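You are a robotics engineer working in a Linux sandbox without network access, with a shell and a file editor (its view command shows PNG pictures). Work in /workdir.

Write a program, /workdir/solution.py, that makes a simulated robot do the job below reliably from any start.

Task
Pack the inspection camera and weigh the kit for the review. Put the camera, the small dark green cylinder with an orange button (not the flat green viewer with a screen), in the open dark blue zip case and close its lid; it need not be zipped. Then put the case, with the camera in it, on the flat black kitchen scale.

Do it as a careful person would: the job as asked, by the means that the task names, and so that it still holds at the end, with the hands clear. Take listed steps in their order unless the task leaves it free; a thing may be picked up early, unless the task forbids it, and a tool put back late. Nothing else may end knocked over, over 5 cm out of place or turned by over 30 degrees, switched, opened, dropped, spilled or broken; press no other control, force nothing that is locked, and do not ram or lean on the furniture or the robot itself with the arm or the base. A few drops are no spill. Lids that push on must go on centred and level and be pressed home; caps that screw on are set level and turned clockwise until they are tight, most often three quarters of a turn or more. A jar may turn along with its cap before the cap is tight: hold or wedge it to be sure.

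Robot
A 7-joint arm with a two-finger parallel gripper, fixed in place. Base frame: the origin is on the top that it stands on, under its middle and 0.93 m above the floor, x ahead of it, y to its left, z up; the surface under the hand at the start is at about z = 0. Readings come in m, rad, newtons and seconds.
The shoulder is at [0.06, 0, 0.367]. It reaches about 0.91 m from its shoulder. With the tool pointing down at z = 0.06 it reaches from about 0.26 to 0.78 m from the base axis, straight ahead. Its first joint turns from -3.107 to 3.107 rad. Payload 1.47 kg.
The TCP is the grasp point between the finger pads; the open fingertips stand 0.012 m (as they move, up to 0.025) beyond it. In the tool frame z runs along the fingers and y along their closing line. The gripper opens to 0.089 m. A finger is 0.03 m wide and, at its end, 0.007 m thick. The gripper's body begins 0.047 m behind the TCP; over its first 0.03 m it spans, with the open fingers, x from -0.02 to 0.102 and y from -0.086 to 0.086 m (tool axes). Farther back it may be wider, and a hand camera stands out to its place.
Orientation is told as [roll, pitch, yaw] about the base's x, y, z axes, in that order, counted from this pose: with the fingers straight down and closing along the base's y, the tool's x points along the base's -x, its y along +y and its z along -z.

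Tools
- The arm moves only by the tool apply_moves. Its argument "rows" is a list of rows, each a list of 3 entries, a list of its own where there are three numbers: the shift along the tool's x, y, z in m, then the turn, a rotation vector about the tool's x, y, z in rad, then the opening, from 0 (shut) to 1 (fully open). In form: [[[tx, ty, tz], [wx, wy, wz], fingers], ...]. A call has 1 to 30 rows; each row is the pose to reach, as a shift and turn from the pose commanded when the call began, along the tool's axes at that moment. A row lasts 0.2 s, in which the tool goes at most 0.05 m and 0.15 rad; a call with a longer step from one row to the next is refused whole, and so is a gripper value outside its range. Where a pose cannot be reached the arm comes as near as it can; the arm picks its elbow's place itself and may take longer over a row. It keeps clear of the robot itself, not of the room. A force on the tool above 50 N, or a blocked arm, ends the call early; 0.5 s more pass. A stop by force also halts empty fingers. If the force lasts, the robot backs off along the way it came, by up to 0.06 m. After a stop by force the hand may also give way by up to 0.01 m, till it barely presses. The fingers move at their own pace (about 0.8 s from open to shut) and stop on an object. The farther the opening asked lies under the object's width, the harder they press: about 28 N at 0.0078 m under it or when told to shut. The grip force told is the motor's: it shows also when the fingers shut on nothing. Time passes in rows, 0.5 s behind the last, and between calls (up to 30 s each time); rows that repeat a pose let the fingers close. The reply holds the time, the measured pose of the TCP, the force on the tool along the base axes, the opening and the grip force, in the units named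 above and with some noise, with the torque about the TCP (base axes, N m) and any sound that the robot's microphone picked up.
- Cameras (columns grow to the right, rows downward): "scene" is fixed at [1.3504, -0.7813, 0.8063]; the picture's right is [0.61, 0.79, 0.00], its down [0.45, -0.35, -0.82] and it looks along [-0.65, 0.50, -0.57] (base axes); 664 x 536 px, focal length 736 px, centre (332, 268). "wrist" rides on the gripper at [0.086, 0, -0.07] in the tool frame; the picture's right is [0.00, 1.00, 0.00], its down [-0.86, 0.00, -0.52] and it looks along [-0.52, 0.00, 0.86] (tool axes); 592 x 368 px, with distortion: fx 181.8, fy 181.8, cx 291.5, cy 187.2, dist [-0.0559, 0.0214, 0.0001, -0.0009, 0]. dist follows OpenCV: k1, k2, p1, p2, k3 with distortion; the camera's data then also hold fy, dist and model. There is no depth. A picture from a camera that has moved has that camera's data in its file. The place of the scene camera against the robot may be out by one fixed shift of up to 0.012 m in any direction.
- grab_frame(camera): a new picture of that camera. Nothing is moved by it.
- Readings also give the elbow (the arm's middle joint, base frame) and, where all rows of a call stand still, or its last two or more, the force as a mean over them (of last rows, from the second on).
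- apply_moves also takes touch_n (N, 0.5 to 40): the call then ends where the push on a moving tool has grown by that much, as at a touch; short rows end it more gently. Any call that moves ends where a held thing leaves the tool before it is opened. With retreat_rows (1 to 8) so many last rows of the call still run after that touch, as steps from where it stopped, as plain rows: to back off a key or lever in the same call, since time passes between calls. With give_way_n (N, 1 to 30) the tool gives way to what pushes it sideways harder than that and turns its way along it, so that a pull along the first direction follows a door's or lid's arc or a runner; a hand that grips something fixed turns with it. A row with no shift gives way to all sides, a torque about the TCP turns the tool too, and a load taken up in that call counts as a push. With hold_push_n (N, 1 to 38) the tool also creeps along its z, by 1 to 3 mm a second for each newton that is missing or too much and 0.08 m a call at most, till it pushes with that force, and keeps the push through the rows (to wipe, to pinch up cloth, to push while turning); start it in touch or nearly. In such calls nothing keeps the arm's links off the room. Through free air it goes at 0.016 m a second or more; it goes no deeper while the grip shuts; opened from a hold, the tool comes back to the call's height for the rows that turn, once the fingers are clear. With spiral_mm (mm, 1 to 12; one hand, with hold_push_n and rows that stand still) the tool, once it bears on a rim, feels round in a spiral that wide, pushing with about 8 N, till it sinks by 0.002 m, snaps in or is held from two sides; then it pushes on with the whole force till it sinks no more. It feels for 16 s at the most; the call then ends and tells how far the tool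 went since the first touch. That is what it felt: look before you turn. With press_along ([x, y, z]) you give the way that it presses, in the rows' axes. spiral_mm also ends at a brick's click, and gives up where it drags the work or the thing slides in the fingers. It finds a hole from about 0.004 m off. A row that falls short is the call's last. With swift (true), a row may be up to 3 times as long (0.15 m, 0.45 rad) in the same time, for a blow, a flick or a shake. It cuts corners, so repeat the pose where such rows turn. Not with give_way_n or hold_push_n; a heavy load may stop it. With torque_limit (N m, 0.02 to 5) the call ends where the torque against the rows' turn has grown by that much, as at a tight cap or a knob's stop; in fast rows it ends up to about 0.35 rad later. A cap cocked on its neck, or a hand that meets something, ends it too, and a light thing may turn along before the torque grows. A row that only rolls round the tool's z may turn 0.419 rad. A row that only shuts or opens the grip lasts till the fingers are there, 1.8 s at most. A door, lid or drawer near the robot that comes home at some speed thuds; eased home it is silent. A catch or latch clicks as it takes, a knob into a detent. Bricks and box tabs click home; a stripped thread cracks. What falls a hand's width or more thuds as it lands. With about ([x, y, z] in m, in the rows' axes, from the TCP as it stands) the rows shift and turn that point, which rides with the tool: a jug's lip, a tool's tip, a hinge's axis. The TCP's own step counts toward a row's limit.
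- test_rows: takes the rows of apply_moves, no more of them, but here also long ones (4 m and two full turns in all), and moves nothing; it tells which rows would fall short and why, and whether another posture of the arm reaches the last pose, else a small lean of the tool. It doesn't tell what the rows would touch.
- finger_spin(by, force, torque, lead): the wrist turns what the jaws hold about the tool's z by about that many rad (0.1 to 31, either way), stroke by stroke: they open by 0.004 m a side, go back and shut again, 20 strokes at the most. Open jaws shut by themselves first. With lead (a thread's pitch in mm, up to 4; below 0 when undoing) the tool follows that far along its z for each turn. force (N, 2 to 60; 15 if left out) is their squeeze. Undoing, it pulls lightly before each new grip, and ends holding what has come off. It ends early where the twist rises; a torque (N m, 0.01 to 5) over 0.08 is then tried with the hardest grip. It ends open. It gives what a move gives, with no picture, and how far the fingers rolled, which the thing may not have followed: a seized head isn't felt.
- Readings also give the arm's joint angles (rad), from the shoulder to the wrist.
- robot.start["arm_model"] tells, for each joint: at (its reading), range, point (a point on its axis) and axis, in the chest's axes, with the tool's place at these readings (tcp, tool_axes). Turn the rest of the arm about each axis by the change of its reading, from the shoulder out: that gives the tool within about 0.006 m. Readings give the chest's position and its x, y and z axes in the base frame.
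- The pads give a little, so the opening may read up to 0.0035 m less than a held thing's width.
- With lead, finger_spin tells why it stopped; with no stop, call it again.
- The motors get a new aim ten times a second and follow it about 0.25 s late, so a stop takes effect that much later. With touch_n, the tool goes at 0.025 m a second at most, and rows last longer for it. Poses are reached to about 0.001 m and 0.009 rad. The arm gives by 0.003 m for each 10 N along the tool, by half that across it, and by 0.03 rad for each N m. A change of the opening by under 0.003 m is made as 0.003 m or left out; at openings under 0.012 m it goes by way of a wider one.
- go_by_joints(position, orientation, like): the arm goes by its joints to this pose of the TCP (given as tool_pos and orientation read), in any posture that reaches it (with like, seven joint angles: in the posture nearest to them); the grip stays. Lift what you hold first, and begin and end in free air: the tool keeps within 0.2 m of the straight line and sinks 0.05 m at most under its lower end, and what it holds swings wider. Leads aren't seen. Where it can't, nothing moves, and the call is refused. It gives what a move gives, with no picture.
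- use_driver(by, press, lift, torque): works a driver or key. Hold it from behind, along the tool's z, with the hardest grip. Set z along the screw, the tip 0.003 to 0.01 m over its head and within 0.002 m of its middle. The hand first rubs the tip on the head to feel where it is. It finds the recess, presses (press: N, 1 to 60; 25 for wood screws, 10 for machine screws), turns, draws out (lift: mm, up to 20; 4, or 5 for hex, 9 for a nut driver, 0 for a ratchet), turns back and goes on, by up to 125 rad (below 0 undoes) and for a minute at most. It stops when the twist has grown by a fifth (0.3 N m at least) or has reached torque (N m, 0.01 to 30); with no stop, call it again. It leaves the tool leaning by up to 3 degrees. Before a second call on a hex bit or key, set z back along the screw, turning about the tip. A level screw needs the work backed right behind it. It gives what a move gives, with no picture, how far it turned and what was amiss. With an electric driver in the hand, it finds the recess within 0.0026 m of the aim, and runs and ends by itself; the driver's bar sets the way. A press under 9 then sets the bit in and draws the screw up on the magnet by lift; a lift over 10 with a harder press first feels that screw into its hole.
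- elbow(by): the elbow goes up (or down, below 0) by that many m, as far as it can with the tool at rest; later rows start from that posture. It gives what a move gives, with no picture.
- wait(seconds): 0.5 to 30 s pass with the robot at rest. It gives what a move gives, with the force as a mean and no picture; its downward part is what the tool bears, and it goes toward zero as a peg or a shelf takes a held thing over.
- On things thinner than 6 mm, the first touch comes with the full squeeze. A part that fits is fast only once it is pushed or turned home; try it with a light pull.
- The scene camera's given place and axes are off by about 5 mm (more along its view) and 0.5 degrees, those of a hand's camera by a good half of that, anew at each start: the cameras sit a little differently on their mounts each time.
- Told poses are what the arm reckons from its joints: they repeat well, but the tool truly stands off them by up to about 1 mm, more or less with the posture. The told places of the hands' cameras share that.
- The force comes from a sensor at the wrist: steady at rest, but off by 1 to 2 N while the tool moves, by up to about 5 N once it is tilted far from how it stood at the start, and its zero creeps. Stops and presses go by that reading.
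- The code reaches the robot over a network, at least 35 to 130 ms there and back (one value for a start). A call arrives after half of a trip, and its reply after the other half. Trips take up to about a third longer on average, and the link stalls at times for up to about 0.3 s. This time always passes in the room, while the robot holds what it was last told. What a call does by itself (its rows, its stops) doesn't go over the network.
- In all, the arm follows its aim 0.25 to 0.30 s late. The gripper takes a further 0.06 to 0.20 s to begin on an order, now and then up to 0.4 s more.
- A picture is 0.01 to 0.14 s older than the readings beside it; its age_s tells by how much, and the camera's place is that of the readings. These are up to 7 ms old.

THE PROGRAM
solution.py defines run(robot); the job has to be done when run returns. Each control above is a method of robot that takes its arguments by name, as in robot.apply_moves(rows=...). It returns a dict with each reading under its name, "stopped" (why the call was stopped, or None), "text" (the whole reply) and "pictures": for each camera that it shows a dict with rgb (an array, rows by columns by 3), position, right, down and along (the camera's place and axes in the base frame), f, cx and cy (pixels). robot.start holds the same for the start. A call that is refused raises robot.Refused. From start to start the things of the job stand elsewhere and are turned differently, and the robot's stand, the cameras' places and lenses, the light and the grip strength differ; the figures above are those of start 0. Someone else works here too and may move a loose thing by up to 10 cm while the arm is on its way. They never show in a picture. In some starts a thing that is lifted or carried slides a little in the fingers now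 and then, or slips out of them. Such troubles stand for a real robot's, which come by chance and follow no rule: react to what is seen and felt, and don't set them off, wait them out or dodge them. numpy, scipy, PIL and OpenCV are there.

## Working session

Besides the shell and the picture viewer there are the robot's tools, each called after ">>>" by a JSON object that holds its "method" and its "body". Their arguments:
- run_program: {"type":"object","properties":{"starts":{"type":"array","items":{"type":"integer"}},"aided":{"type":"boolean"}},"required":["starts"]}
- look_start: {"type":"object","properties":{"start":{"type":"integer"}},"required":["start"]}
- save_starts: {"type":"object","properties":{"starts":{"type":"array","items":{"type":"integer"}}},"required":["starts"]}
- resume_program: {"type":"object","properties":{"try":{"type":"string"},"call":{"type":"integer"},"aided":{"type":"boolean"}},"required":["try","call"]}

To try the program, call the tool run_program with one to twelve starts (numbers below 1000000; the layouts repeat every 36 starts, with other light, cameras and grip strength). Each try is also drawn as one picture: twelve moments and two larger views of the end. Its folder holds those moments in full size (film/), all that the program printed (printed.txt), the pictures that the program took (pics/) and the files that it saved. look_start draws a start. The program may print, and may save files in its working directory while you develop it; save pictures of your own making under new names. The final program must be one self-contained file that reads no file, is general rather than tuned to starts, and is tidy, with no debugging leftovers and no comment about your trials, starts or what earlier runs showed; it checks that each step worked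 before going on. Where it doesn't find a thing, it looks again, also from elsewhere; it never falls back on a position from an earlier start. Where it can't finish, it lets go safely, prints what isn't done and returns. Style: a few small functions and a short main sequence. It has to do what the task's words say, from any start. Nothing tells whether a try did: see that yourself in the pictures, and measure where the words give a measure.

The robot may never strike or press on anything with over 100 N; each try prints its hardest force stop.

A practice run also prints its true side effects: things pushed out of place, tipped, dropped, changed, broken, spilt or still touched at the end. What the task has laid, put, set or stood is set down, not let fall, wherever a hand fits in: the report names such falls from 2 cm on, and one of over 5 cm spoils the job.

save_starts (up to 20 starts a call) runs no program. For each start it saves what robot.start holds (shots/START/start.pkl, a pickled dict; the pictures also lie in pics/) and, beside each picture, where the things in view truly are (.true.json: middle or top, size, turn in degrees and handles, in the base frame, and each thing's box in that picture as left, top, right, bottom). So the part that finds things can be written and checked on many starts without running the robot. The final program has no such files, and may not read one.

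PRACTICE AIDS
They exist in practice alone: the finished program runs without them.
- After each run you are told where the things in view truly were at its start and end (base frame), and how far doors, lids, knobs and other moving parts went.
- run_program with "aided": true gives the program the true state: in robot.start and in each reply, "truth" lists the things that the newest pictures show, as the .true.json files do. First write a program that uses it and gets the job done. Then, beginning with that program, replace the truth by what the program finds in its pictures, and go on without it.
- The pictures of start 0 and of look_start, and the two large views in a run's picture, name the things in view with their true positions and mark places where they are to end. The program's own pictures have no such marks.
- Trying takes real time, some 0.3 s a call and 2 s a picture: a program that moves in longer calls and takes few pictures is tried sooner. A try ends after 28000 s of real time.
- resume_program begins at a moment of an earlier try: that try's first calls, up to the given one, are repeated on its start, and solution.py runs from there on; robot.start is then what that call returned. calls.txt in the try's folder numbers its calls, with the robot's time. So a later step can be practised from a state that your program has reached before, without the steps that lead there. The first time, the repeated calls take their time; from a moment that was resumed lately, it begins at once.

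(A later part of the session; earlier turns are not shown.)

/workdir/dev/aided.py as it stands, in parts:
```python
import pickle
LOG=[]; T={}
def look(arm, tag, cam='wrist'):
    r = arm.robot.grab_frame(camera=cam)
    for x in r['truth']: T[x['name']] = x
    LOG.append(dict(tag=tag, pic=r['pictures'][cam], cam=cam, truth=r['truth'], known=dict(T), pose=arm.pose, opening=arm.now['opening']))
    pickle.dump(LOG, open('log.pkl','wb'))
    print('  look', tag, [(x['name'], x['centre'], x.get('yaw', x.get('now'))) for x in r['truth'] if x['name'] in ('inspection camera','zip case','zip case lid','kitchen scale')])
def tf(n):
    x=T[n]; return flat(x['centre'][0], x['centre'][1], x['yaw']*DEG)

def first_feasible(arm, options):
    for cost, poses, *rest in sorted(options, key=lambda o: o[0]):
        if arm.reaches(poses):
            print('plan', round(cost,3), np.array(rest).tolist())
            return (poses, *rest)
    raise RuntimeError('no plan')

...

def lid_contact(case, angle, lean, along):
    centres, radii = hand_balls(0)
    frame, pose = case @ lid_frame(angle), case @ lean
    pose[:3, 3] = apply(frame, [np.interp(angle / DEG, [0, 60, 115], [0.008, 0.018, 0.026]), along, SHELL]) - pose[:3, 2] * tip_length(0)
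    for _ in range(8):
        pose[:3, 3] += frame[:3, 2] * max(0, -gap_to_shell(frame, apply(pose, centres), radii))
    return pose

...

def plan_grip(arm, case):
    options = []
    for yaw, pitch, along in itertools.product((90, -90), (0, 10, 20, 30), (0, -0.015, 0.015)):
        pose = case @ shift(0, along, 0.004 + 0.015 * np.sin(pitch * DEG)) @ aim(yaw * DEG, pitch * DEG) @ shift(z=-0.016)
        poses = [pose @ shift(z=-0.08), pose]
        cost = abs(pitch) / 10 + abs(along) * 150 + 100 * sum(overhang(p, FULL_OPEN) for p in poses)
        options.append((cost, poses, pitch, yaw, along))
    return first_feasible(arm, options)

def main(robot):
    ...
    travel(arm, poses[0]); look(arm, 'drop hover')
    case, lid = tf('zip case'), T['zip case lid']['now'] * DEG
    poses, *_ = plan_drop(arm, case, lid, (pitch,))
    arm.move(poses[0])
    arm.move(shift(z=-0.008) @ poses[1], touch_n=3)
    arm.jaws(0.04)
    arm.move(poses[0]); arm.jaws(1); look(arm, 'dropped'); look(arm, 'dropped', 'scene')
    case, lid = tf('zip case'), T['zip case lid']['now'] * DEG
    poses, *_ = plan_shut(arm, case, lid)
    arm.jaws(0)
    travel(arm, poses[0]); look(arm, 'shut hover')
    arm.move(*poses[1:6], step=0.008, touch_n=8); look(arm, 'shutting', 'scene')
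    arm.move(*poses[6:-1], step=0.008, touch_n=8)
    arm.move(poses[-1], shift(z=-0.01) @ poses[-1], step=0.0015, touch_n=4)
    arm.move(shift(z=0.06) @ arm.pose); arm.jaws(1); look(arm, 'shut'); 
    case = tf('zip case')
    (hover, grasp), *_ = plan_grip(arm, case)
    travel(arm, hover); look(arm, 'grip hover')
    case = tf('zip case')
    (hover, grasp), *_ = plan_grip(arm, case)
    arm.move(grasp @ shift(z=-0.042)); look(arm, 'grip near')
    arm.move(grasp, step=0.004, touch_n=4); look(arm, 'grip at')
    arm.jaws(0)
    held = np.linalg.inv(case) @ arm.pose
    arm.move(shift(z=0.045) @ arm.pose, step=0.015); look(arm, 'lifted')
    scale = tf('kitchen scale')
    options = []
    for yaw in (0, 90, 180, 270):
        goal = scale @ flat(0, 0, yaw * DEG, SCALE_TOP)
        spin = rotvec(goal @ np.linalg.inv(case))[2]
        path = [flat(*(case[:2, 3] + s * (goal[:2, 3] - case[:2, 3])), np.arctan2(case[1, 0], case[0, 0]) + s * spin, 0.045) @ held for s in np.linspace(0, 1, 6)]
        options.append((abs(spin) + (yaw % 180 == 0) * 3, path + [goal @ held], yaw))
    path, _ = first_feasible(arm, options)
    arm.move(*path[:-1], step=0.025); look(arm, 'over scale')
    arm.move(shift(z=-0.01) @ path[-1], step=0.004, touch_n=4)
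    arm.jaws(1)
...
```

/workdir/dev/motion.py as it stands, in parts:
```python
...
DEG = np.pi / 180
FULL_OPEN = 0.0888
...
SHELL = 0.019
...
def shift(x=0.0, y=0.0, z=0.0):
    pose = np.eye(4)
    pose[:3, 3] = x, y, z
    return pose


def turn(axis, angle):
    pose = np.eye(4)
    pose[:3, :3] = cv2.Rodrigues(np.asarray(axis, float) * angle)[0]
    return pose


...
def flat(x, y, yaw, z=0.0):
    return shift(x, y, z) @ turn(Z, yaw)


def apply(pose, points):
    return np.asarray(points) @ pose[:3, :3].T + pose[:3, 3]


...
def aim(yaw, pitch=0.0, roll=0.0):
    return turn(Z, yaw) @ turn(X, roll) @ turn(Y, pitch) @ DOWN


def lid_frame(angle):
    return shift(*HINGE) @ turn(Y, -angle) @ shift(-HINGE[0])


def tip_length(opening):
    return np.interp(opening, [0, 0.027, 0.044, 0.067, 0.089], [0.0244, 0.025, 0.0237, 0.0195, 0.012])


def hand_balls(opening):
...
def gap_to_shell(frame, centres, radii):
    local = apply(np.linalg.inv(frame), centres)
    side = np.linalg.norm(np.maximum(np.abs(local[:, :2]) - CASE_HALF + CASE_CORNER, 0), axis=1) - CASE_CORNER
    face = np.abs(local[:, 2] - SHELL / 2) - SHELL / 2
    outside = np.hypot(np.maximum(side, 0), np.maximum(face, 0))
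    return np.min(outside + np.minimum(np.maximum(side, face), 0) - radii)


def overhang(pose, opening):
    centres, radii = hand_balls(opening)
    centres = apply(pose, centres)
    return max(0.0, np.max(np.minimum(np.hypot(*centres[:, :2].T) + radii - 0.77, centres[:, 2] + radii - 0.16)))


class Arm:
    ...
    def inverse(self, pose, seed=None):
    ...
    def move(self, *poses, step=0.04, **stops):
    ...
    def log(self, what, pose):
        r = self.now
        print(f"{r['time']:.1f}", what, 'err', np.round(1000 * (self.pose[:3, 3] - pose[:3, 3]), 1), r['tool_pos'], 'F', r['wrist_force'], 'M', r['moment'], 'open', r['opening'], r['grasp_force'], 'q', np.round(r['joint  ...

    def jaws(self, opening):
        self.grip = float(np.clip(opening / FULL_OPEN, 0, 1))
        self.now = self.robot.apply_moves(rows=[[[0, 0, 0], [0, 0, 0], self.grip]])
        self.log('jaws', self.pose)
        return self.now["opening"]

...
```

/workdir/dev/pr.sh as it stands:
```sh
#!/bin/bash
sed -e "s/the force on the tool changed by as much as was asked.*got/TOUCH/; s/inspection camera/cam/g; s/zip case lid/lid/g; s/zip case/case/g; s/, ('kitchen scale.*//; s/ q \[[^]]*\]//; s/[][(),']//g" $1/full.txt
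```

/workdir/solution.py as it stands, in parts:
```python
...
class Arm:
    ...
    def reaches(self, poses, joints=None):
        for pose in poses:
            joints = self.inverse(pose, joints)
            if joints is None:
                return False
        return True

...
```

View /workdir/dev/a.png

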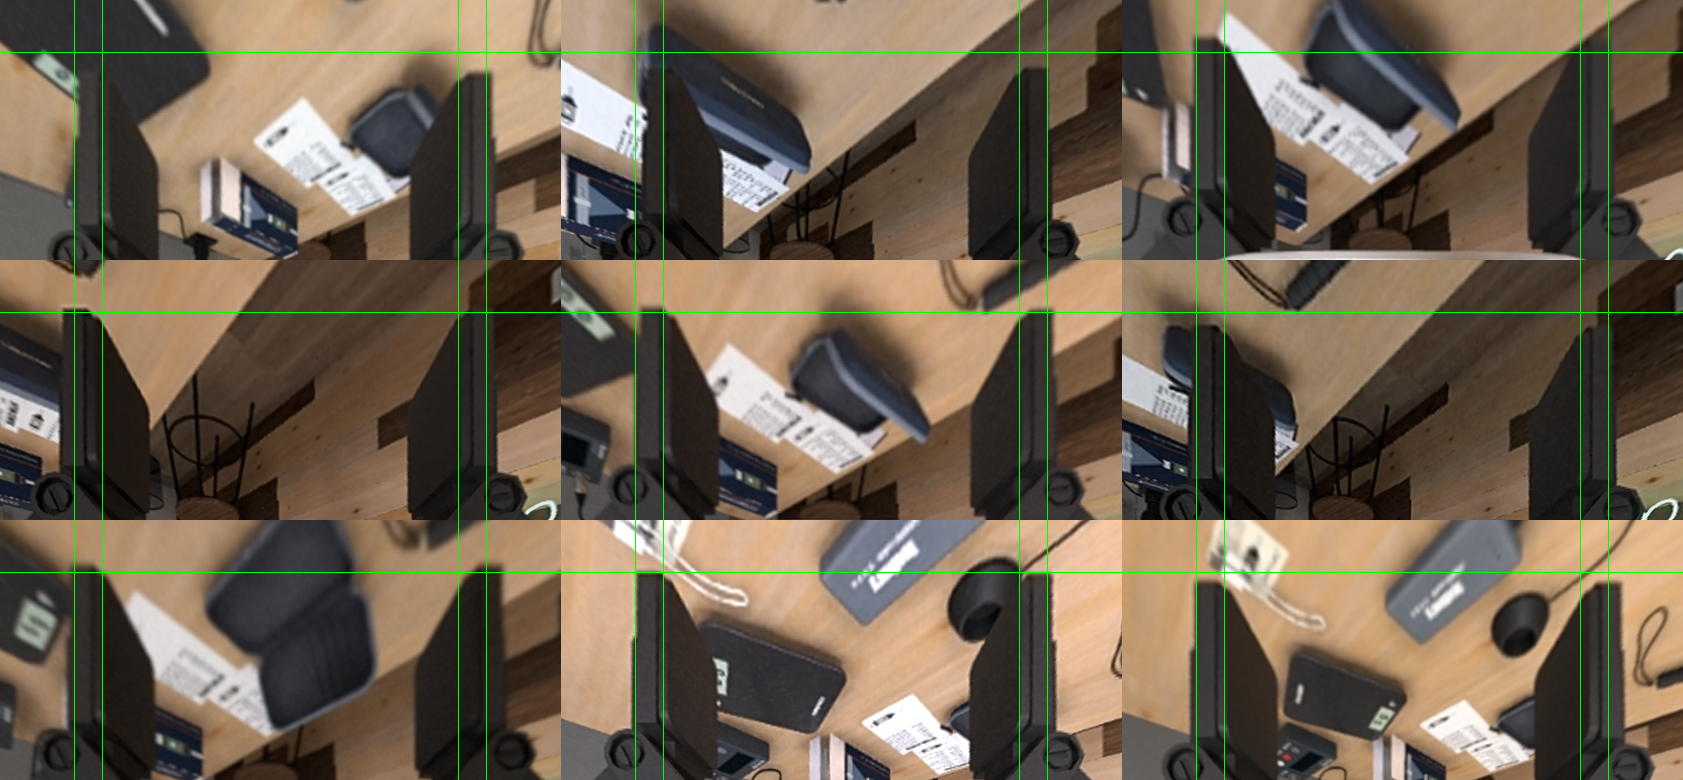

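```bash
cd /workdir; python3 - <<'E'
s=open('dev/aided.py').read()
a=s.index('def lid_contact'); b=s.index('def plan_grip')
s=s[:a]+'''def lid_contact(case, angle, lean, along, opening):
    centres, radii = hand_balls(opening)
    frame, pose = case @ lid_frame(angle), case @ lean
    tip = np.array([0, -np.sign(lean[0, 1]) * opening / 2, tip_length(opening)])
    spot = [np.interp(angle / DEG, [0, 60, 115], [0.008, 0.018, 0.026]), along, SHELL]
    pose[:3, 3] = apply(frame, spot) - pose[:3, :3] @ tip
    for _ in range(8):
        pose[:3, 3] += frame[:3, 2] * max(0, -gap_to_shell(frame, apply(pose, centres), radii))
    return pose

def plan_shut(arm, case, lid):
    options = []
    near = -np.sign(case[:2, 1] @ case[:2, 3])
    for opening, forward, sideways, spin, along in itertools.product((0, FULL_OPEN), (0, 6, 12), (0, 15, 30, 45), (90, 270), (0, 0.03)):
        centres, radii = hand_balls(opening)
        lean = turn(Y, forward * DEG) @ turn(X, -near * sideways * DEG) @ aim(spin * DEG)
        arc = [lid_contact(case, a, lean, near * along, opening) for a in np.linspace(lid, 0, 9)]
        behind = shift(*(-0.015 * case[:3, 0])) @ arc[0]
        poses = [shift(z=0.05) @ behind, behind] + arc
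        low = min(apply(arc[-1], centres[:5])[:, 2] - radii[:5])
        cost = forward / 3 + sideways / 15 + along * 60 + 100 * max(overhang(p, opening) for p in poses) + 100 * max(0, 0.1 - low) + opening * 5
        options.append((cost, poses, opening, forward, sideways, spin, along, round(low, 3), round(max(overhang(p, opening) for p in poses), 3)))
    return first_feasible(arm, options)

'''+s[b:]
s=s.replace("""    poses, *_ = plan_shut(arm, case, lid)
    arm.jaws(0)""","""    poses, opening, *_ = plan_shut(arm, case, lid)
    arm.jaws(opening)""")
s=s.replace("    arm.move(grasp @ shift(z=-0.042)); look(arm, 'grip near')\n","""    arm.move(grasp @ shift(z=-0.042)); look(arm, 'grip near')
    if TEST:
        for off in (0.003, -0.003, 0.005, -0.005, 0.008, -0.008):
            case = tf('zip case'); (hover, grasp), *_ = plan_grip(arm, case)
            print('OFFSET', off)
            arm.move(grasp @ shift(y=off, z=-0.042)); arm.move(grasp @ shift(y=off), step=0.004, touch_n=4); arm.move(grasp @ shift(y=off, z=-0.042)); look(arm, 'tolerance')
        case = tf('zip case'); (hover, grasp), *_ = plan_grip(arm, case); arm.move(grasp @ shift(z=-0.042))
""")
s=s.replace("LOG=[]; T={}","LOG=[]; T={}; TEST=True")
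open('dev/aided.py','w').write(s)
E
cat dev/motion.py dev/aided.py > solution.py
python3 - <<'E'
import sys,pickle; sys.path.insert(0,'/workdir')
from solution import *
class R: pass
r=R(); r.start=pickle.load(open('/workdir/shots/3/start.pkl','rb'))
a=Arm(r)
import time
for c in ((0.77,-0.068,-40),(0.734,-0.033,-40),(0.669,-0.029,-140),(0.705,-0.064,-137),(0.672,-0.121,53),(0.728,-0.043,137),(0.747,0.114,-142)):
    case=flat(c[0],c[1],c[2]*DEG); print(c,end=' '); t=time.time()
    p=plan_shut(a,case,115*DEG); print('   ',a.inverse(p[0][1]).round(2), p[0][1][:3,3].round(3),end='')
    ce,ra=hand_balls(p[1])
    mic=np.array([0.822,0.118,0.264])+np.linspace(0,1,20)[:,None]*np.array([0.015,0.108,0.106])
    print('  mic gap (layout C)',min((np.linalg.norm(apply(x,ce)[:,None]-mic,axis=2)-ra[:,None]-np.linspace(0.015,0.037,20)).min() for x in p[0]).round(3))
E
```

```text
(0.77, -0.068, -40) plan 4.949 [0.0, 0.0, 15.0, 90.0, 0.0, 0.099, 0.038]
    [-0.06  0.74  0.02  1.75  0.39  0.52  1.9 ] [0.677 0.002 0.092]  mic gap (layout C) 0.135
(0.734, -0.033, -40) plan 1.437 [0.0, 0.0, 15.0, 90.0, 0.0, 0.099, 0.003]
    [0.01 0.65 0.03 1.92 0.44 0.43 1.91] [0.641 0.037 0.092]  mic gap (layout C) 0.131
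(0.669, -0.029, -140) plan 2.444 [0.0888, 0.0, 30.0, 270.0, 0.0, 0.112, 0.0]
    [ 0.15  0.85 -0.06  1.62 -0.85  0.53  1.71] [0.716 0.018 0.082]  mic gap (layout C) 0.077
(0.705, -0.064, -137) plan 5.037 [0.0888, 0.0, 30.0, 270.0, 0.03, 0.112, 0.008]
    [ 0.12  0.87 -0.06  1.59 -0.84  0.49  1.63] [0.729 0.007 0.082]  mic gap (layout C) 0.074
(0.672, -0.121, 53) plan 0.0 [0.0, 0.0, 0.0, 270.0, 0.0, 0.123, 0.0]
    [-0.38  0.71  0.    1.75  0.    0.68 -2.87] [ 0.601 -0.215  0.092]  mic gap (layout C) 0.214
(0.728, -0.043, 137) plan 7.796 [0.0888, 0.0, 30.0, 90.0, 0.0, 0.112, 0.054]
    [-0.25  1.05  0.04  1.25  0.69  0.68 -1.57] [ 0.772 -0.092  0.082]  mic gap (layout C) 0.123
(0.747, 0.114, -142) plan 10.591 [0.0888, 0.0, 30.0, 270.0, 0.0, 0.112, 0.081]
    [ 0.35  1.31 -0.03  0.76 -0.58  0.98  1.56] [0.795 0.159 0.082]  mic gap (layout C) -0.019
```

```bash
cd /workdir; python3 - <<'E'
import sys,pickle; sys.path.insert(0,'/workdir')
from solution import *
class R: pass
r=R(); r.start=pickle.load(open('/workdir/shots/3/start.pkl','rb'))
arm=Arm(r)
case=flat(0.747,0.114,-142*DEG); lid=115*DEG
near = -np.sign(case[:2, 1] @ case[:2, 3])
mic=np.array([0.822,0.118,0.264])+np.linspace(0,1,20)[:,None]*np.array([0.015,0.108,0.106])
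for opening, forward, sideways, spin, along in itertools.product((FULL_OPEN,), (0, 6, 12,18), (0, 15, 30, 45,60), (90, 270), (0, 0.03)):
    centres, radii = hand_balls(opening)
    lean = turn(Y, forward * DEG) @ turn(X, -near * sideways * DEG) @ aim(spin * DEG)
    arc = [lid_contact(case, a, lean, near * along, opening) for a in np.linspace(lid, 0, 9)]
    behind = shift(*(-0.012 * case[:3, 0])) @ arc[0]
    poses = [shift(z=0.04) @ behind, behind] + arc
    low = min(apply(arc[-1], centres[:5])[:, 2] - radii[:5])
    g=min((np.linalg.norm(apply(x,centres)[:,None]-mic,axis=2)-radii[:,None]-np.linspace(0.015,0.037,20)).min() for x in poses)
    if arm.reaches(poses) and g>0.005: print(forward,sideways,spin,along,'low %.3f over %.3f mic %.3f'%(low,max(overhang(p, opening) for p in poses),g),arm.inverse(poses[1]).round(2))
E
```

```text
0 15 90 0.03 low 0.087 over 0.065 mic 0.014 [ 0.32  1.31 -0.01  0.71 -0.27  1.05 -1.79]
0 30 90 0 low 0.058 over 0.059 mic 0.025 [ 0.35  1.29 -0.03  0.8  -0.58  0.96 -1.57]
0 30 90 0.03 low 0.058 over 0.056 mic 0.048 [ 0.39  1.23 -0.03  0.91 -0.6   0.94 -1.51]
0 30 270 0.03 low 0.112 over 0.065 mic 0.009 [ 0.39  1.23 -0.03  0.91 -0.6   0.94  1.63]
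0 45 90 0 low 0.027 over 0.048 mic 0.059 [ 0.42  1.29 -0.05  0.87 -0.9   0.97 -1.29]
0 45 90 0.03 low 0.027 over 0.041 mic 0.082 [ 0.46  1.25 -0.05  0.94 -0.91  0.98 -1.24]
0 45 270 0 low 0.085 over 0.063 mic 0.009 [ 0.42  1.29 -0.05  0.87 -0.9   0.97  1.85]
0 45 270 0.03 low 0.085 over 0.050 mic 0.032 [ 0.46  1.25 -0.05  0.94 -0.91  0.98  1.9 ]
0 60 90 0 low -0.005 over 0.046 mic 0.095 [ 0.48  1.44 -0.06  0.73 -1.15  1.11 -1.12]
0 60 90 0.03 low -0.005 over 0.032 mic 0.117 [ 0.53  1.36 -0.06  0.87 -1.16  1.12 -1.05]
0 60 270 0 low 0.054 over 0.053 mic 0.039 [ 0.48  1.44 -0.06  0.73 -1.15  1.11  2.02]
0 60 270 0.03 low 0.054 over 0.036 mic 0.061 [ 0.53  1.35 -0.06  0.87 -1.16  1.12  2.09]
6 15 90 0.03 low 0.082 over 0.062 mic 0.026 [ 0.3   1.18 -0.01  0.99 -0.27  0.8  -1.75]
6 15 270 0 low 0.126 over 0.082 mic 0.011 [ 0.26  1.24 -0.01  0.87 -0.25  0.85  1.33]
6 15 270 0.03 low 0.126 over 0.071 mic 0.008 [ 0.3   1.18 -0.01  0.99 -0.27  0.8   1.39]
6 30 90 0 low 0.053 over 0.053 mic 0.032 [ 0.33  1.2  -0.04  0.99 -0.63  0.77 -1.46]
6 30 90 0.03 low 0.053 over 0.053 mic 0.055 [ 0.37  1.16 -0.04  1.08 -0.66  0.76 -1.39]
6 30 270 0.03 low 0.106 over 0.055 mic 0.014 [ 0.37  1.16 -0.04  1.08 -0.66  0.76  1.75]
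6 45 90 0 low 0.022 over 0.040 mic 0.065 [ 0.41  1.24 -0.06  1.   -0.98  0.84 -1.14]
6 45 90 0.03 low 0.022 over 0.038 mic 0.088 [ 0.45  1.2  -0.06  1.06 -0.99  0.86 -1.09]
6 45 270 0 low 0.080 over 0.052 mic 0.015 [ 0.41  1.24 -0.06  1.   -0.98  0.84  2.01]
6 45 270 0.03 low 0.080 over 0.039 mic 0.038 [ 0.45  1.2  -0.06  1.06 -0.99  0.86  2.06]
6 60 90 0 low -0.010 over 0.042 mic 0.100 [ 0.48  1.39 -0.07  0.83 -1.2   1.03 -0.96]
6 60 90 0.03 low -0.010 over 0.028 mic 0.123 [ 0.53  1.32 -0.07  0.94 -1.21  1.05 -0.9 ]
6 60 270 0 low 0.049 over 0.043 mic 0.045 [ 0.48  1.39 -0.07  0.83 -1.2   1.03  2.18]
6 60 270 0.03 low 0.049 over 0.028 mic 0.068 [ 0.53  1.32 -0.07  0.95 -1.21  1.05  2.24]
12 0 90 0.03 low 0.100 over 0.061 mic 0.009 [ 0.22  1.2   0.01  0.95  0.12  0.8  -2.09]
12 0 270 0.03 low 0.100 over 0.061 mic 0.011 [0.22 1.2  0.01 0.96 0.12 0.8  1.05]
12 15 90 0 low 0.075 over 0.058 mic 0.010 [ 0.25  1.17 -0.01  1.06 -0.24  0.63 -1.79]
12 15 90 0.03 low 0.075 over 0.055 mic 0.034 [ 0.29  1.12 -0.02  1.16 -0.27  0.59 -1.72]
12 15 270 0 low 0.118 over 0.075 mic 0.022 [ 0.25  1.17 -0.01  1.06 -0.24  0.63  1.35]
12 15 270 0.03 low 0.118 over 0.063 mic 0.018 [ 0.29  1.12 -0.02  1.16 -0.27  0.59  1.42]
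12 30 90 0 low 0.047 over 0.049 mic 0.040 [ 0.32  1.16 -0.05  1.12 -0.7   0.6  -1.34]
12 30 90 0.03 low 0.047 over 0.049 mic 0.063 [ 0.36  1.12 -0.06  1.19 -0.73  0.6  -1.27]
12 30 270 0 low 0.100 over 0.060 mic 0.008 [ 0.32  1.16 -0.05  1.12 -0.7   0.6   1.8 ]
12 30 270 0.03 low 0.100 over 0.049 mic 0.022 [ 0.36  1.12 -0.06  1.19 -0.73  0.6   1.88]
12 45 90 0 low 0.017 over 0.035 mic 0.072 [ 0.4   1.21 -0.07  1.09 -1.06  0.73 -0.98]
12 45 90 0.03 low 0.017 over 0.035 mic 0.095 [ 0.44  1.17 -0.07  1.15 -1.07  0.75 -0.92]
12 45 270 0 low 0.074 over 0.042 mic 0.023 [ 0.4   1.2  -0.07  1.09 -1.06  0.73  2.17]
12 45 270 0.03 low 0.074 over 0.035 mic 0.046 [ 0.44  1.17 -0.07  1.15 -1.08  0.75  2.22]
12 60 90 0 low -0.014 over 0.049 mic 0.108 [ 0.48  1.47 -0.08  0.73 -1.22  0.99 -0.88]
12 60 90 0.03 low -0.014 over 0.024 mic 0.129 [ 0.53  1.31 -0.08  1.   -1.27  0.99 -0.75]
12 60 270 0 low 0.043 over 0.049 mic 0.053 [ 0.48  1.47 -0.08  0.74 -1.22  0.99  2.27]
12 60 270 0.03 low 0.043 over 0.024 mic 0.075 [ 0.53  1.31 -0.08  1.   -1.27  0.99  2.39]
18 0 90 0.03 low 0.093 over 0.056 mic 0.020 [ 0.21  1.15  0.01  1.11  0.22  0.61 -2.18]
18 0 270 0.03 low 0.093 over 0.056 mic 0.024 [0.21 1.15 0.01 1.11 0.22 0.61 0.96]
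18 15 90 0 low 0.069 over 0.053 mic 0.021 [ 0.24  1.14 -0.02  1.18 -0.22  0.44 -1.78]
18 15 90 0.03 low 0.069 over 0.049 mic 0.042 [ 0.28  1.09 -0.02  1.27 -0.27  0.41 -1.7 ]
18 15 270 0 low 0.110 over 0.066 mic 0.031 [ 0.24  1.14 -0.02  1.18 -0.22  0.44  1.36]
18 15 270 0.03 low 0.110 over 0.056 mic 0.029 [ 0.28  1.09 -0.02  1.27 -0.27  0.41  1.44]
18 30 90 0 low 0.042 over 0.044 mic 0.048 [ 0.3   1.14 -0.07  1.2  -0.8   0.45 -1.19]
18 30 90 0.03 low 0.042 over 0.043 mic 0.072 [ 0.35  1.1  -0.07  1.27 -0.84  0.45 -1.11]
18 30 270 0 low 0.092 over 0.051 mic 0.020 [ 0.3   1.14 -0.07  1.2  -0.8   0.45  1.95]
18 30 270 0.03 low 0.092 over 0.043 mic 0.032 [ 0.35  1.1  -0.07  1.27 -0.84  0.45  2.04]
18 45 90 0 low 0.012 over 0.032 mic 0.079 [ 0.4   1.22 -0.09  1.1  -1.15  0.65 -0.82]
18 45 90 0.03 low 0.012 over 0.030 mic 0.103 [ 0.44  1.16 -0.09  1.2  -1.18  0.66 -0.75]
18 45 270 0 low 0.067 over 0.038 mic 0.032 [ 0.4   1.22 -0.09  1.1  -1.15  0.65  2.32]
18 45 270 0.03 low 0.067 over 0.030 mic 0.054 [ 0.44  1.16 -0.09  1.2  -1.18  0.66  2.39]
18 60 90 0.03 low -0.018 over 0.022 mic 0.135 [ 0.52  1.31 -0.09  1.03 -1.33  0.94 -0.6 ]
```

```bash
cd /workdir; python3 - <<'E'
s=open('dev/motion.py').read()
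s=s.replace("centres[:, 2] + radii - 0.16)))","centres[:, 2] + radii - 0.19)))")
open('dev/motion.py','w').write(s)
s=open('dev/aided.py').read()
s=s.replace("100 * max(overhang(p, opening) for p in poses) + 100 * max(0, 0.1 - low)","(max(overhang(p, opening) for p in poses) / 0.015) ** 2 + 30 * max(0, 0.1 - low) + 300 * max(0, 0.05 - low)")
s=s.replace("behind = shift(*(-0.015 * case[:3, 0])) @ arc[0]\n        poses = [shift(z=0.05)","behind = shift(*(-0.012 * case[:3, 0])) @ arc[0]\n        poses = [shift(z=0.045)")
open('dev/aided.py','w').write(s)
E
cat dev/motion.py dev/aided.py > solution.py
python3 - <<'E'
import sys,pickle; sys.path.insert(0,'/workdir')
from solution import *
class R: pass
r=R(); r.start=pickle.load(open('/workdir/shots/3/start.pkl','rb'))
a=Arm(r)
import time
for c in ((0.77,-0.068,-40),(0.734,-0.033,-40),(0.669,-0.029,-140),(0.705,-0.064,-137),(0.672,-0.121,53),(0.728,-0.043,137),(0.747,0.114,-142)):
    case=flat(c[0],c[1],c[2]*DEG); print(c,end=' '); t=time.time()
    p=plan_shut(a,case,115*DEG)
    ce,ra=hand_balls(p[1])
    mic=np.array([0.822,0.118,0.264])+np.linspace(0,1,20)[:,None]*np.array([0.015,0.108,0.106])
    print('  mic gap (layout C)',min((np.linalg.norm(apply(x,ce)[:,None]-mic,axis=2)-ra[:,None]-np.linspace(0.015,0.037,20)).min() for x in p[0]).round(3))
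E
```

```text
(0.77, -0.068, -40) plan 4.198 [0.0, 0.0, 30.0, 90.0, 0.0, 0.069, 0.017]
  mic gap (layout C) 0.174
(0.734, -0.033, -40) plan 1.036 [0.0, 0.0, 15.0, 90.0, 0.0, 0.099, 0.0]
  mic gap (layout C) 0.131
(0.669, -0.029, -140) plan 2.0 [0.0888, 0.0, 0.0, 90.0, 0.0, 0.111, 0.019]
  mic gap (layout C) 0.074
(0.705, -0.064, -137) plan 3.51 [0.0888, 0.0, 15.0, 90.0, 0.0, 0.087, 0.019]
  mic gap (layout C) 0.077
(0.672, -0.121, 53) plan 0.0 [0.0, 0.0, 0.0, 270.0, 0.0, 0.123, 0.0]
  mic gap (layout C) 0.214
(0.728, -0.043, 137) plan 6.416 [0.0888, 0.0, 45.0, 90.0, 0.03, 0.085, 0.013]
  mic gap (layout C) 0.183
(0.747, 0.114, -142) plan 13.635 [0.0888, 12.0, 45.0, 270.0, 0.03, 0.074, 0.028]
  mic gap (layout C) 0.044
```

>>> {"method": "run_program", "body": {"starts": [33,10], "aided": true}}

```text
start 33: the program ran to its end; ended at 118 s after 83 calls; force stops 0; side effects: none; picture: runs/007_start33/film.png
truly, at the start (base frame, m): inspection camera middle [0.325, 0.129, 0.013], turned -37.0 degrees; zip case middle [0.747, 0.114, 0.01], turned -142.0 degrees; zip case lid middle [0.805, 0.158, 0.053], turned to 115.1 degrees (shut 0.0, open 178.0); kitchen scale middle [0.59, -0.372, 0.009], turned -133.0 degrees; telescopic stick middle [0.518, 0.251, 0.01], turned 147.0 degrees; stick first section middle [0.513, 0.259, 0.01], slid to 0.0 (shut 0.0, open 0.218); stick second section middle [0.51, 0.262, 0.01], slid to 0.0 (shut 0.0, open 0.218); stick tip section middle [0.494, 0.286, 0.01], slid to 0.0 (shut 0.0, open 0.218); wrist cord middle [0.554, 0.087, 0.002]; camera light button middle [0.325, 0.129, 0.026], slid to -0.0 (shut 0.0, open 0.002); case zip middle [0.675, 0.127, 0.018], slid to 0.0 (shut 0.104, open 0.0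); microphone middle [0.831, 0.179, 0.324], turned to 0.0 degrees (shut 0.0, open 25.0); lid pocket cord middle [0.773, 0.192, 0.054]; foam windscreen middle [0.837, 0.226, 0.37], turned -63.0 degrees; lid pocket cord middle [0.781, 0.182, 0.054]; lid pocket cord middle [0.789, 0.172, 0.054]
truly, at the end (base frame, m): zip case middle [0.59, -0.371, 0.028], turned 137.0 degrees; zip case lid middle [0.59, -0.371, 0.051], turned to 0.1 degrees (shut 0.0, open 178.0); kitchen scale middle [0.59, -0.372, 0.009], turned -133.0 degrees; case zip middle [0.592, -0.298, 0.036], slid to 0.0 (shut 0.104, open 0.0); camera box dust flap middle [0.774, -0.269, 0.092], turned to 88.8 degrees (shut 0.0, open 140.0); camera box inner flap middle [0.755, -0.256, 0.047], turned to 93.0 degrees (shut 0.0, open 150.0); camera box end flap middle [0.772, -0.294, 0.048], turned to 90.0 degrees (shut 0.0, open 160.0); kitchen scale tare button middle [0.506, -0.36, 0.019], slid to -0.0 (shut 0.0, open 0.002); recorder power button middle [0.733, -0.461, 0.039], slid to -0.0 (shut 0.0, open 0.002); white charging lead middle [0.491, -0.379, 0.003]; record button middle [0.76, -0.488, 0.039], slid to -0.0 (shut 0.0, open 0.002); big white plug middle [0.459, -0.424, 0.004], turned -112.0 degrees; quick start card middle [0.446, -0.403, 0.0], turned -45.0 degrees; small white plug middle [0.446, -0.416, 0.004], turned -142.0 degrees; power bank middle [0.456, -0.201, 0.011], turned 135.0 degrees; user guide leaflet middle [0.731, -0.132, 0.001], its own corners [[0.646, -0.142, 0.0], [0.655, -0.153, 0.001], [0.759, -0.059, 0.001], [0.75, -0.048, 0.0]], 57% lying open
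truly, parts that move: zip case lid turns from 0 (shut) to 178 (open) degrees: 115.1 at the start, -0 to 115.3 on the way, 0.1 at the end; stick first section slides from 0 (shut) to 218 (open) mm: 0 at the start, 0 to 0 on the way, 0 at the end; stick second section slides from 0 (shut) to 218 (open) mm: 0 at the start, 0 to 0 on the way, 0 at the end; stick tip section slides from 0 (shut) to 218 (open) mm: 0 at the start, 0 to 0 on the way, 0 at the end; camera light button slides from 0 (shut) to 2 (open) mm: -0 at the start, -0 to -0 on the way, -0 at the end; case zip slides from 104 (shut) to 0 (open) mm: 0 at the start, 0 to 0 on the way, 0 at the end; microphone turns from 0 (shut) to 25 (open) degrees: 0 at the start, 0 to 0 on the way, 0 at the end; viewer power button slides from 0 (shut) to 2 (open) mm: -0 at the start, -0 to -0 on the way, -0 at the end
kitchen scale', [0.59, -0.372, 0.009], -133.0)]
  look end [('zip case', [0.59, -0.371, 0.028], 137.0), ('zip case lid', [0.59, -0.371, 0.051], 0.1), ('kitchen scale', [0.59, -0.372, 0.009], -133.0)]

start 10: the program ran to its end; ended at 97 s after 75 calls; force stops 0; side effects: case is still touched; case lid is still touched; picture: runs/007_start10/film.png
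truly, at the start (base frame, m): inspection camera middle [0.395, 0.058, 0.013], turned -37.0 degrees; zip case middle [0.705, -0.064, 0.01], turned -137.0 degrees; zip case lid middle [0.758, -0.013, 0.052], turned to 115.5 degrees (shut 0.0, open 178.0); kitchen scale middle [0.662, -0.441, 0.009], turned -134.0 degrees; stick tip section middle [0.565, 0.215, 0.01], slid to 0.0 (shut 0.0, open 0.218); telescopic stick middle [0.588, 0.181, 0.01], turned 147.0 degrees; camera power button middle [0.382, 0.068, 0.026], slid to -0.0 (shut 0.0, open 0.002); camera light button middle [0.395, 0.058, 0.026], slid to -0.0 (shut 0.0, open 0.002); clear packing tray middle [0.297, 0.315, 0.007], turned -28.0 degrees; long carton middle [0.287, 0.381, 0.015], turned 151.0 degrees; hook tip middle [0.262, 0.17, 0.03], turned -76.0 degrees; magnet tip middle [0.219, 0.191, 0.027], turned -72.0 degrees; mirror tip middle [0.198, 0.233, 0.022], turned -67.0 degrees; wrist cord middle [0.625, 0.017, 0.002]; lid pocket cord middle [0.724, 0.017, 0.054]; viewer power button middle [0.335, -0.041, 0.019], slid to -0.0 (shut 0.0, open 0.002)
truly, at the end (base frame, m): zip case middle [0.701, -0.068, 0.054], turned -137.0 degrees; zip case lid middle [0.701, -0.068, 0.078], turned to 0.0 degrees (shut 0.0, open 178.0); kitchen scale middle [0.662, -0.441, 0.009], turned -134.0 degrees; case zip middle [0.628, -0.061, 0.063], slid to 0.0 (shut 0.104, open 0.0); wrist cord middle [0.625, 0.017, 0.002]; charging cradle middle [0.58, -0.177, 0.014], turned -45.0 degrees; user guide leaflet middle [0.802, -0.203, 0.001], its own corners [[0.716, -0.213, 0.0], [0.726, -0.223, 0.001], [0.83, -0.129, 0.001], [0.82, -0.119, 0.0]], 57% lying open; warranty card middle [0.89, -0.037, 0.0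], turned -28.0 degrees; specification leaflet middle [0.893, -0.095, 0.001], its own corners [[0.807, -0.101, 0.0], [0.816, -0.112, 0.001], [0.924, -0.023, 0.001], [0.915, -0.012, 0.001]], 57% lying open; cradle lead middle [0.483, -0.146, 0.003]; telescopic stick middle [0.588, 0.181, 0.01], turned 147.0 degrees; power bank middle [0.527, -0.272, 0.011], turned 135.0 degrees; cradle plug middle [0.474, -0.219, 0.011], turned 135.0 degrees; camera box inner flap middle [0.826, -0.327, 0.047], turned to 93.0 degrees (shut 0.0, open 150.0); camera box middle [0.913, -0.275, 0.047], turned -136.0 degrees; camera box dust flap middle [0.845, -0.34, 0.092], turned to 88.8 degrees (shut 0.0, open 140.0)
truly, parts that move: zip case lid turns from 0 (shut) to 178 (open) degrees: 115.5 at the start, -0 to 115.5 on the way, 0 at the end; stick tip section slides from 0 (shut) to 218 (open) mm: 0 at the start, 0 to 0 on the way, 0 at the end; camera power button slides from 0 (shut) to 2 (open) mm: -0 at the start, -0 to -0 on the way, -0 at the end; camera light button slides from 0 (shut) to 2 (open) mm: -0 at the start, -0 to -0 on the way, -0 at the end; viewer power button slides from 0 (shut) to 2 (open) mm: -0 at the start, -0 to -0 on the way, -0 at the end; viewer still button slides from 0 (shut) to 2 (open) mm: -0 at the start, -0 to -0 on the way, -0 at the end; case zip slides from 104 (shut) to 0 (open) mm: 0 at the start, 0 to 0 on the way, 0 at the end; kitchen scale tare button slides from 0 (shut) to 2 (open) mm: -0 at the start, -0 to -0 on the way, -0 at the end
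n main
    path, _ = first_feasible(arm, options)
              ~~~~~~~~~~~~~~^^^^^^^^^^^^^^
  File "solution.py", line 197, in first_feasible
    raise RuntimeError('no plan')
RuntimeError: no plan
```

```bash
cd /workdir; for s in 33 10; do dev/pr.sh runs/007_start$s | grep -A100 'shut hover' | grep -E 'look (shut|tol)|OFFSET|TOUCH|plan 1[0-9]' | cut -c1-130 | sed 's/cam [-0-9. ]*//'; done
```

```text
  look shut hover case 0.745 0.112 0.01 -143.0 lid 0.803 0.157 0.052 115.3
  look shutting case 0.74 0.108 0.01 -141.0 lid 0.777 0.138 0.064 78.2
63.4 move err  0.6  0.3 11.4 0.6799 0.1111 0.0478 F -0.4 -0.7 2.0 M 0.12 -0.1 0.08 open 0.0888 0.0 stopped in row 12: TOUCH heard:
  look shut case 0.739 0.107 0.01 -140.0 lid 0.739 0.107 0.034 0.0
OFFSET 0.003
  look tolerance case 0.737 0.106 0.01 -140.0 lid 0.737 0.106 0.034 0.1
OFFSET -0.003
  look tolerance case 0.738 0.107 0.01 -140.0 lid 0.738 0.107 0.035 1.8
OFFSET 0.005
  look tolerance case 0.735 0.105 0.01 -139.0 lid 0.735 0.105 0.034 0.1
OFFSET -0.005
90.5 move err -6.3  7.9 28.8 0.7289 0.1203 0.053 F 0.0 -0.4 0.0 M 0.06 -0.01 0.03 open 0.0888 0.1 stopped in row 5: TOUCH 
  look tolerance case 0.737 0.105 0.01 -139.0 lid 0.737 0.105 0.034 0.0
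OFFSET 0.008
94.2 move err -10.1  13.3  30.6 0.7156 0.1191 0.056 F -0.4 -0.4 2.0 M 0.09 -0.07 0.03 open 0.0888 0.3 stopped in row 5: TOUCH 
  look tolerance case 0.736 0.104 0.01 -139.0 lid 0.736 0.104 0.034 0.0
OFFSET -0.008
97.6 move err -10.2  13.2  31.5 0.7266 0.1285 0.0569 F 0.1 -0.9 1.2 M 0.01 0.01 0.06 open 0.0888 0.0 stopped in row 4: TOUCH 
  look tolerance case 0.738 0.103 0.01 -139.0 lid 0.738 0.103 0.034 0.1
113.7 move err  0.2  0.4 10.1 0.5953 -0.366 0.044 F -0.6 -0.3 -0.8 M 0.03 -0.08 0.03 open 0.0829 23.6 stopped in row 9: TOUCH 
  look shut hover case 0.705 -0.064 0.01 -137.0 lid 0.758 -0.014 0.052 115.5
  look shutting case 0.703 -0.066 0.01 -137.0 lid 0.735 -0.036 0.064 73.0
59.9 move err  1.1  0.3 11.3 0.6656 -0.0972 0.0551 F 0.2 -0.6 0.3 M 0.09 -0.01 0.0 open 0.0888 0.1 stopped in row 12: TOUCH heard:
  look shut case 0.703 -0.066 0.01 -137.0 lid 0.703 -0.066 0.033 0.0
OFFSET 0.003
  look tolerance case 0.703 -0.066 0.01 -137.0 lid 0.703 -0.065 0.035 2.0
OFFSET -0.003
75.8 move err  0.2  0.2 27.3 0.701 -0.0678 0.0473 F 0.1 -0.6 0.1 M 0.09 0.01 -0.01 open 0.0888 0.1 stopped in row 6: TOUCH 
  look tolerance case 0.702 -0.066 0.01 -137.0 lid 0.702 -0.066 0.034 0.3
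OFFSET 0.005
79.1 move err -0.4 -0.2 28.7 0.7053 -0.0628 0.0487 F -0.4 -0.3 0.4 M 0.04 0.05 -0.03 open 0.0888 0.8 stopped in row 5: TOUCH 
  look tolerance case 0.702 -0.066 0.01 -137.0 lid 0.702 -0.066 0.033 0.0
OFFSET -0.005
82.6 move err  1.2  0.  28.7 0.6995 -0.0694 0.0487 F 0.6 -0.8 0.4 M 0.07 -0.04 -0.04 open 0.0888 0.1 stopped in row 6: TOUCH 
  look tolerance case 0.702 -0.067 0.01 -137.0 lid 0.702 -0.067 0.033 0.0
OFFSET 0.008
85.9 move err -0.6 -0.3 31.7 0.7073 -0.0618 0.0517 F 0.1 -0.4 0.9 M 0.05 0.06 -0.02 open 0.0888 0.1 stopped in row 5: TOUCH 
  look tolerance case 0.702 -0.067 0.01 -137.0 lid 0.702 -0.067 0.033 0.0
OFFSET -0.008
89.5 move err  1.  -0.3 31.8 0.6971 -0.0728 0.0518 F -0.2 -0.8 0.8 M 0.1 -0.03 -0.02 open 0.0888 0.6 stopped in row 5: TOUCH 
  look tolerance case 0.702 -0.067 0.01 -137.0 lid 0.702 -0.067 0.033 0.0
```

```bash
cd /workdir; cat > dev/vis0.py <<'E'
import sys,pickle,glob; sys.path.insert(0,'/workdir/dev')
from motion import *
WOOD=np.array([0.85,0.67,0.49],np.float32)
def norm(rgb):
    im=cv2.GaussianBlur(rgb.astype(np.float32)/255,(0,0),0.7)
    top=im[:300,60:-60].reshape(-1,3); w=top[:,0]-top[:,2]
    wood=np.median(top[w>0.6*np.percentile(w,95)],axis=0)
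    return im*WOOD/wood, wood
out=[]
for run,tags in (('004_start6',(1,)),('006_start21',(3,)),('007_start33',(3,8)),('007_start10',(1,2))):
    L=[l for l in pickle.load(open(f'runs/{run}/log.pkl','rb'))]
    for k in tags:
        im,wood=norm(L[k]['pic']['rgb']); print(run,L[k]['tag'],wood.round(2))
        r,g,b=im.transpose(2,0,1)
        ground=np.clip((r-1.5*np.maximum(b-r,0)-0.2)/0.45,0,1)
        green=np.clip((g-np.maximum(r,b)+0.01)/0.05,0,1)
        blue=np.clip((b-r)/0.08+0.5,0,1)
        warm=np.clip((r-b)/0.3,0,1)
        out.append(np.hstack([np.clip(im[...,::-1],0,1),np.dstack([ground]*3),np.dstack([blue,green,warm])])[:300])
cv2.imwrite('dev/a.png',(np.vstack(out[:5])*255).astype(np.uint8))
L=pickle.load(open('runs/006_start0/log.pkl','rb')); out=[]
for run in ('006_start0','007_start33','007_start10'):
  for l in pickle.load(open(f'runs/{run}/log.pkl','rb')):
    if l['tag']=='cam hover':
        p=l['pic']; c=l['known']['inspection camera']; F=flat(*c['centre'][:2],c['yaw']*DEG)
        y,x=np.meshgrid(np.arange(-0.025,0.025,0.0002),np.arange(-0.05,0.05,0.0002),indexing='ij')
        u,v=cv2.projectPoints(apply(F,np.stack([x,y,0*x+0.018],-1)).reshape(-1,3)-p['position'],cv2.Rodrigues(np.array([p['right'],p['down'],p['along']]))[0],np.zeros(3),np.array([[p['f'],0,p['cx']],[0,p['fy'],p['cy']],[0,0,1]]),p['dist'])[0].reshape(*x.shape,2).astype('f4').transpose(2,0,1)
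        o=cv2.remap(p['rgb'][...,::-1],u,v,cv2.INTER_CUBIC); o[::50,::2]=255; o[::2,::50]=255; out.append(o)
cv2.imwrite('dev/b.png',np.hstack(out))
E
python3 dev/vis0.py
```

```text
004_start6 survey [0.68 0.55 0.43]
006_start21 survey [0.7  0.59 0.47]
007_start33 survey [0.64 0.5  0.38]
007_start33 dropped [0.74 0.59 0.45]
007_start10 survey [0.92 0.78 0.63]
007_start10 survey [0.82 0.7  0.56]Traceback (most recent call last):
  File "/workdir/dev/vis0.py", line 20, in <module>
    cv2.imwrite('dev/a.png',(np.vstack(out[:5])*255).astype(np.uint8))
                             ~~~~~~~~~^^^^^^^^^
    return _nx.concatenate(arrs, 0, dtype=dtype, casting=casting)
           ~~~~~~~~~~~~~~~^^^^^^^^^^^^^^^^^^^^^^^^^^^^^^^^^^^^^^^
ValueError: all the input array dimensions except for the concatenation axis must match exactly, but along dimension 1, the array at index 0 has size 1776 and the array at index 3 has size 1992
```

View /workdir/dev/a.png

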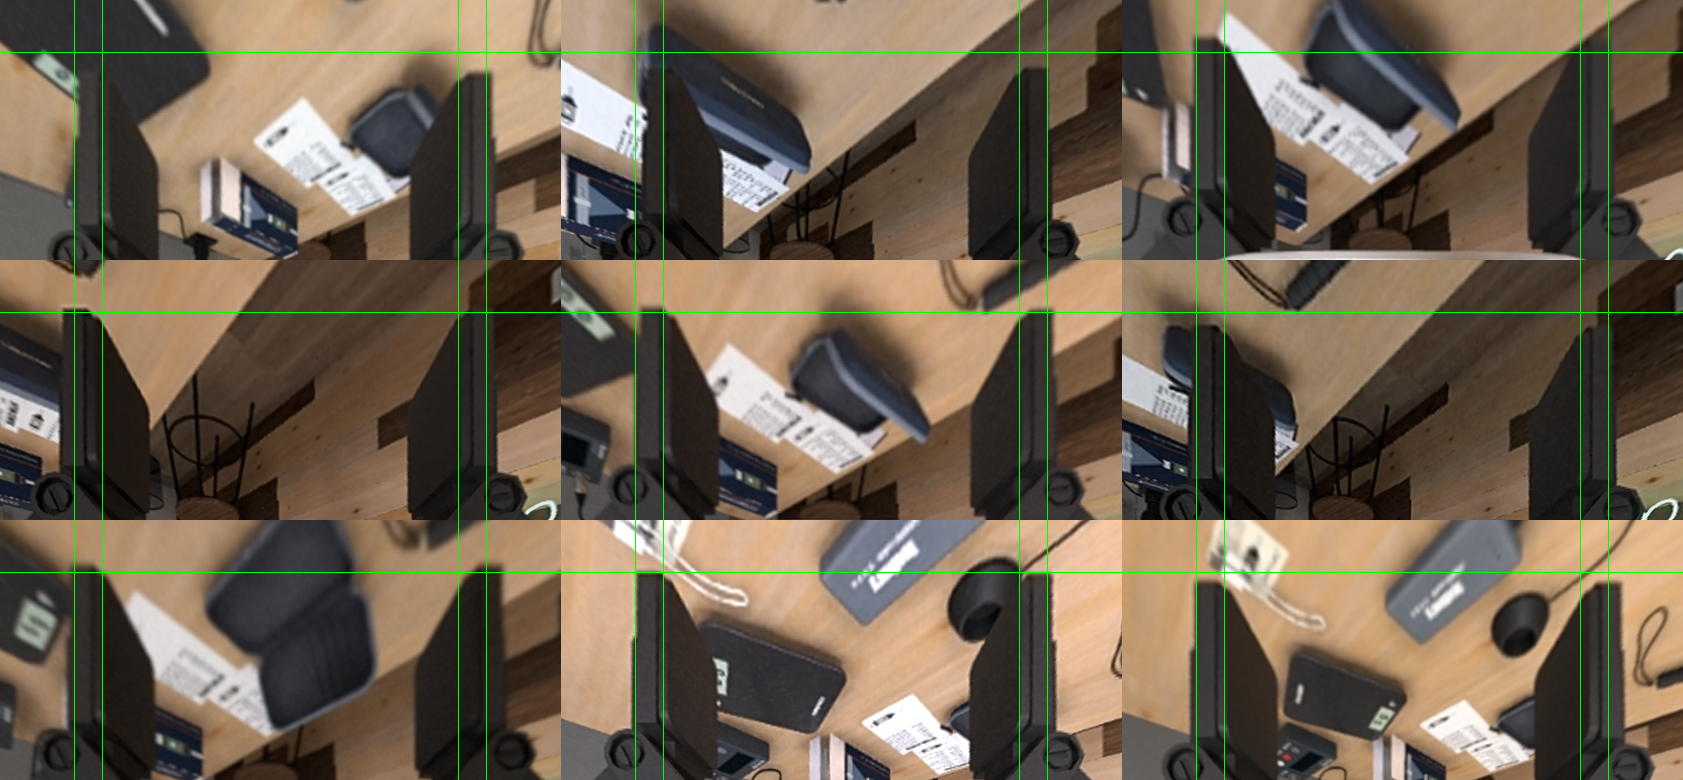

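View /workdir/dev/b.png

```text
The path /workdir/dev/b.png does not exist. Please provide a valid path.
```

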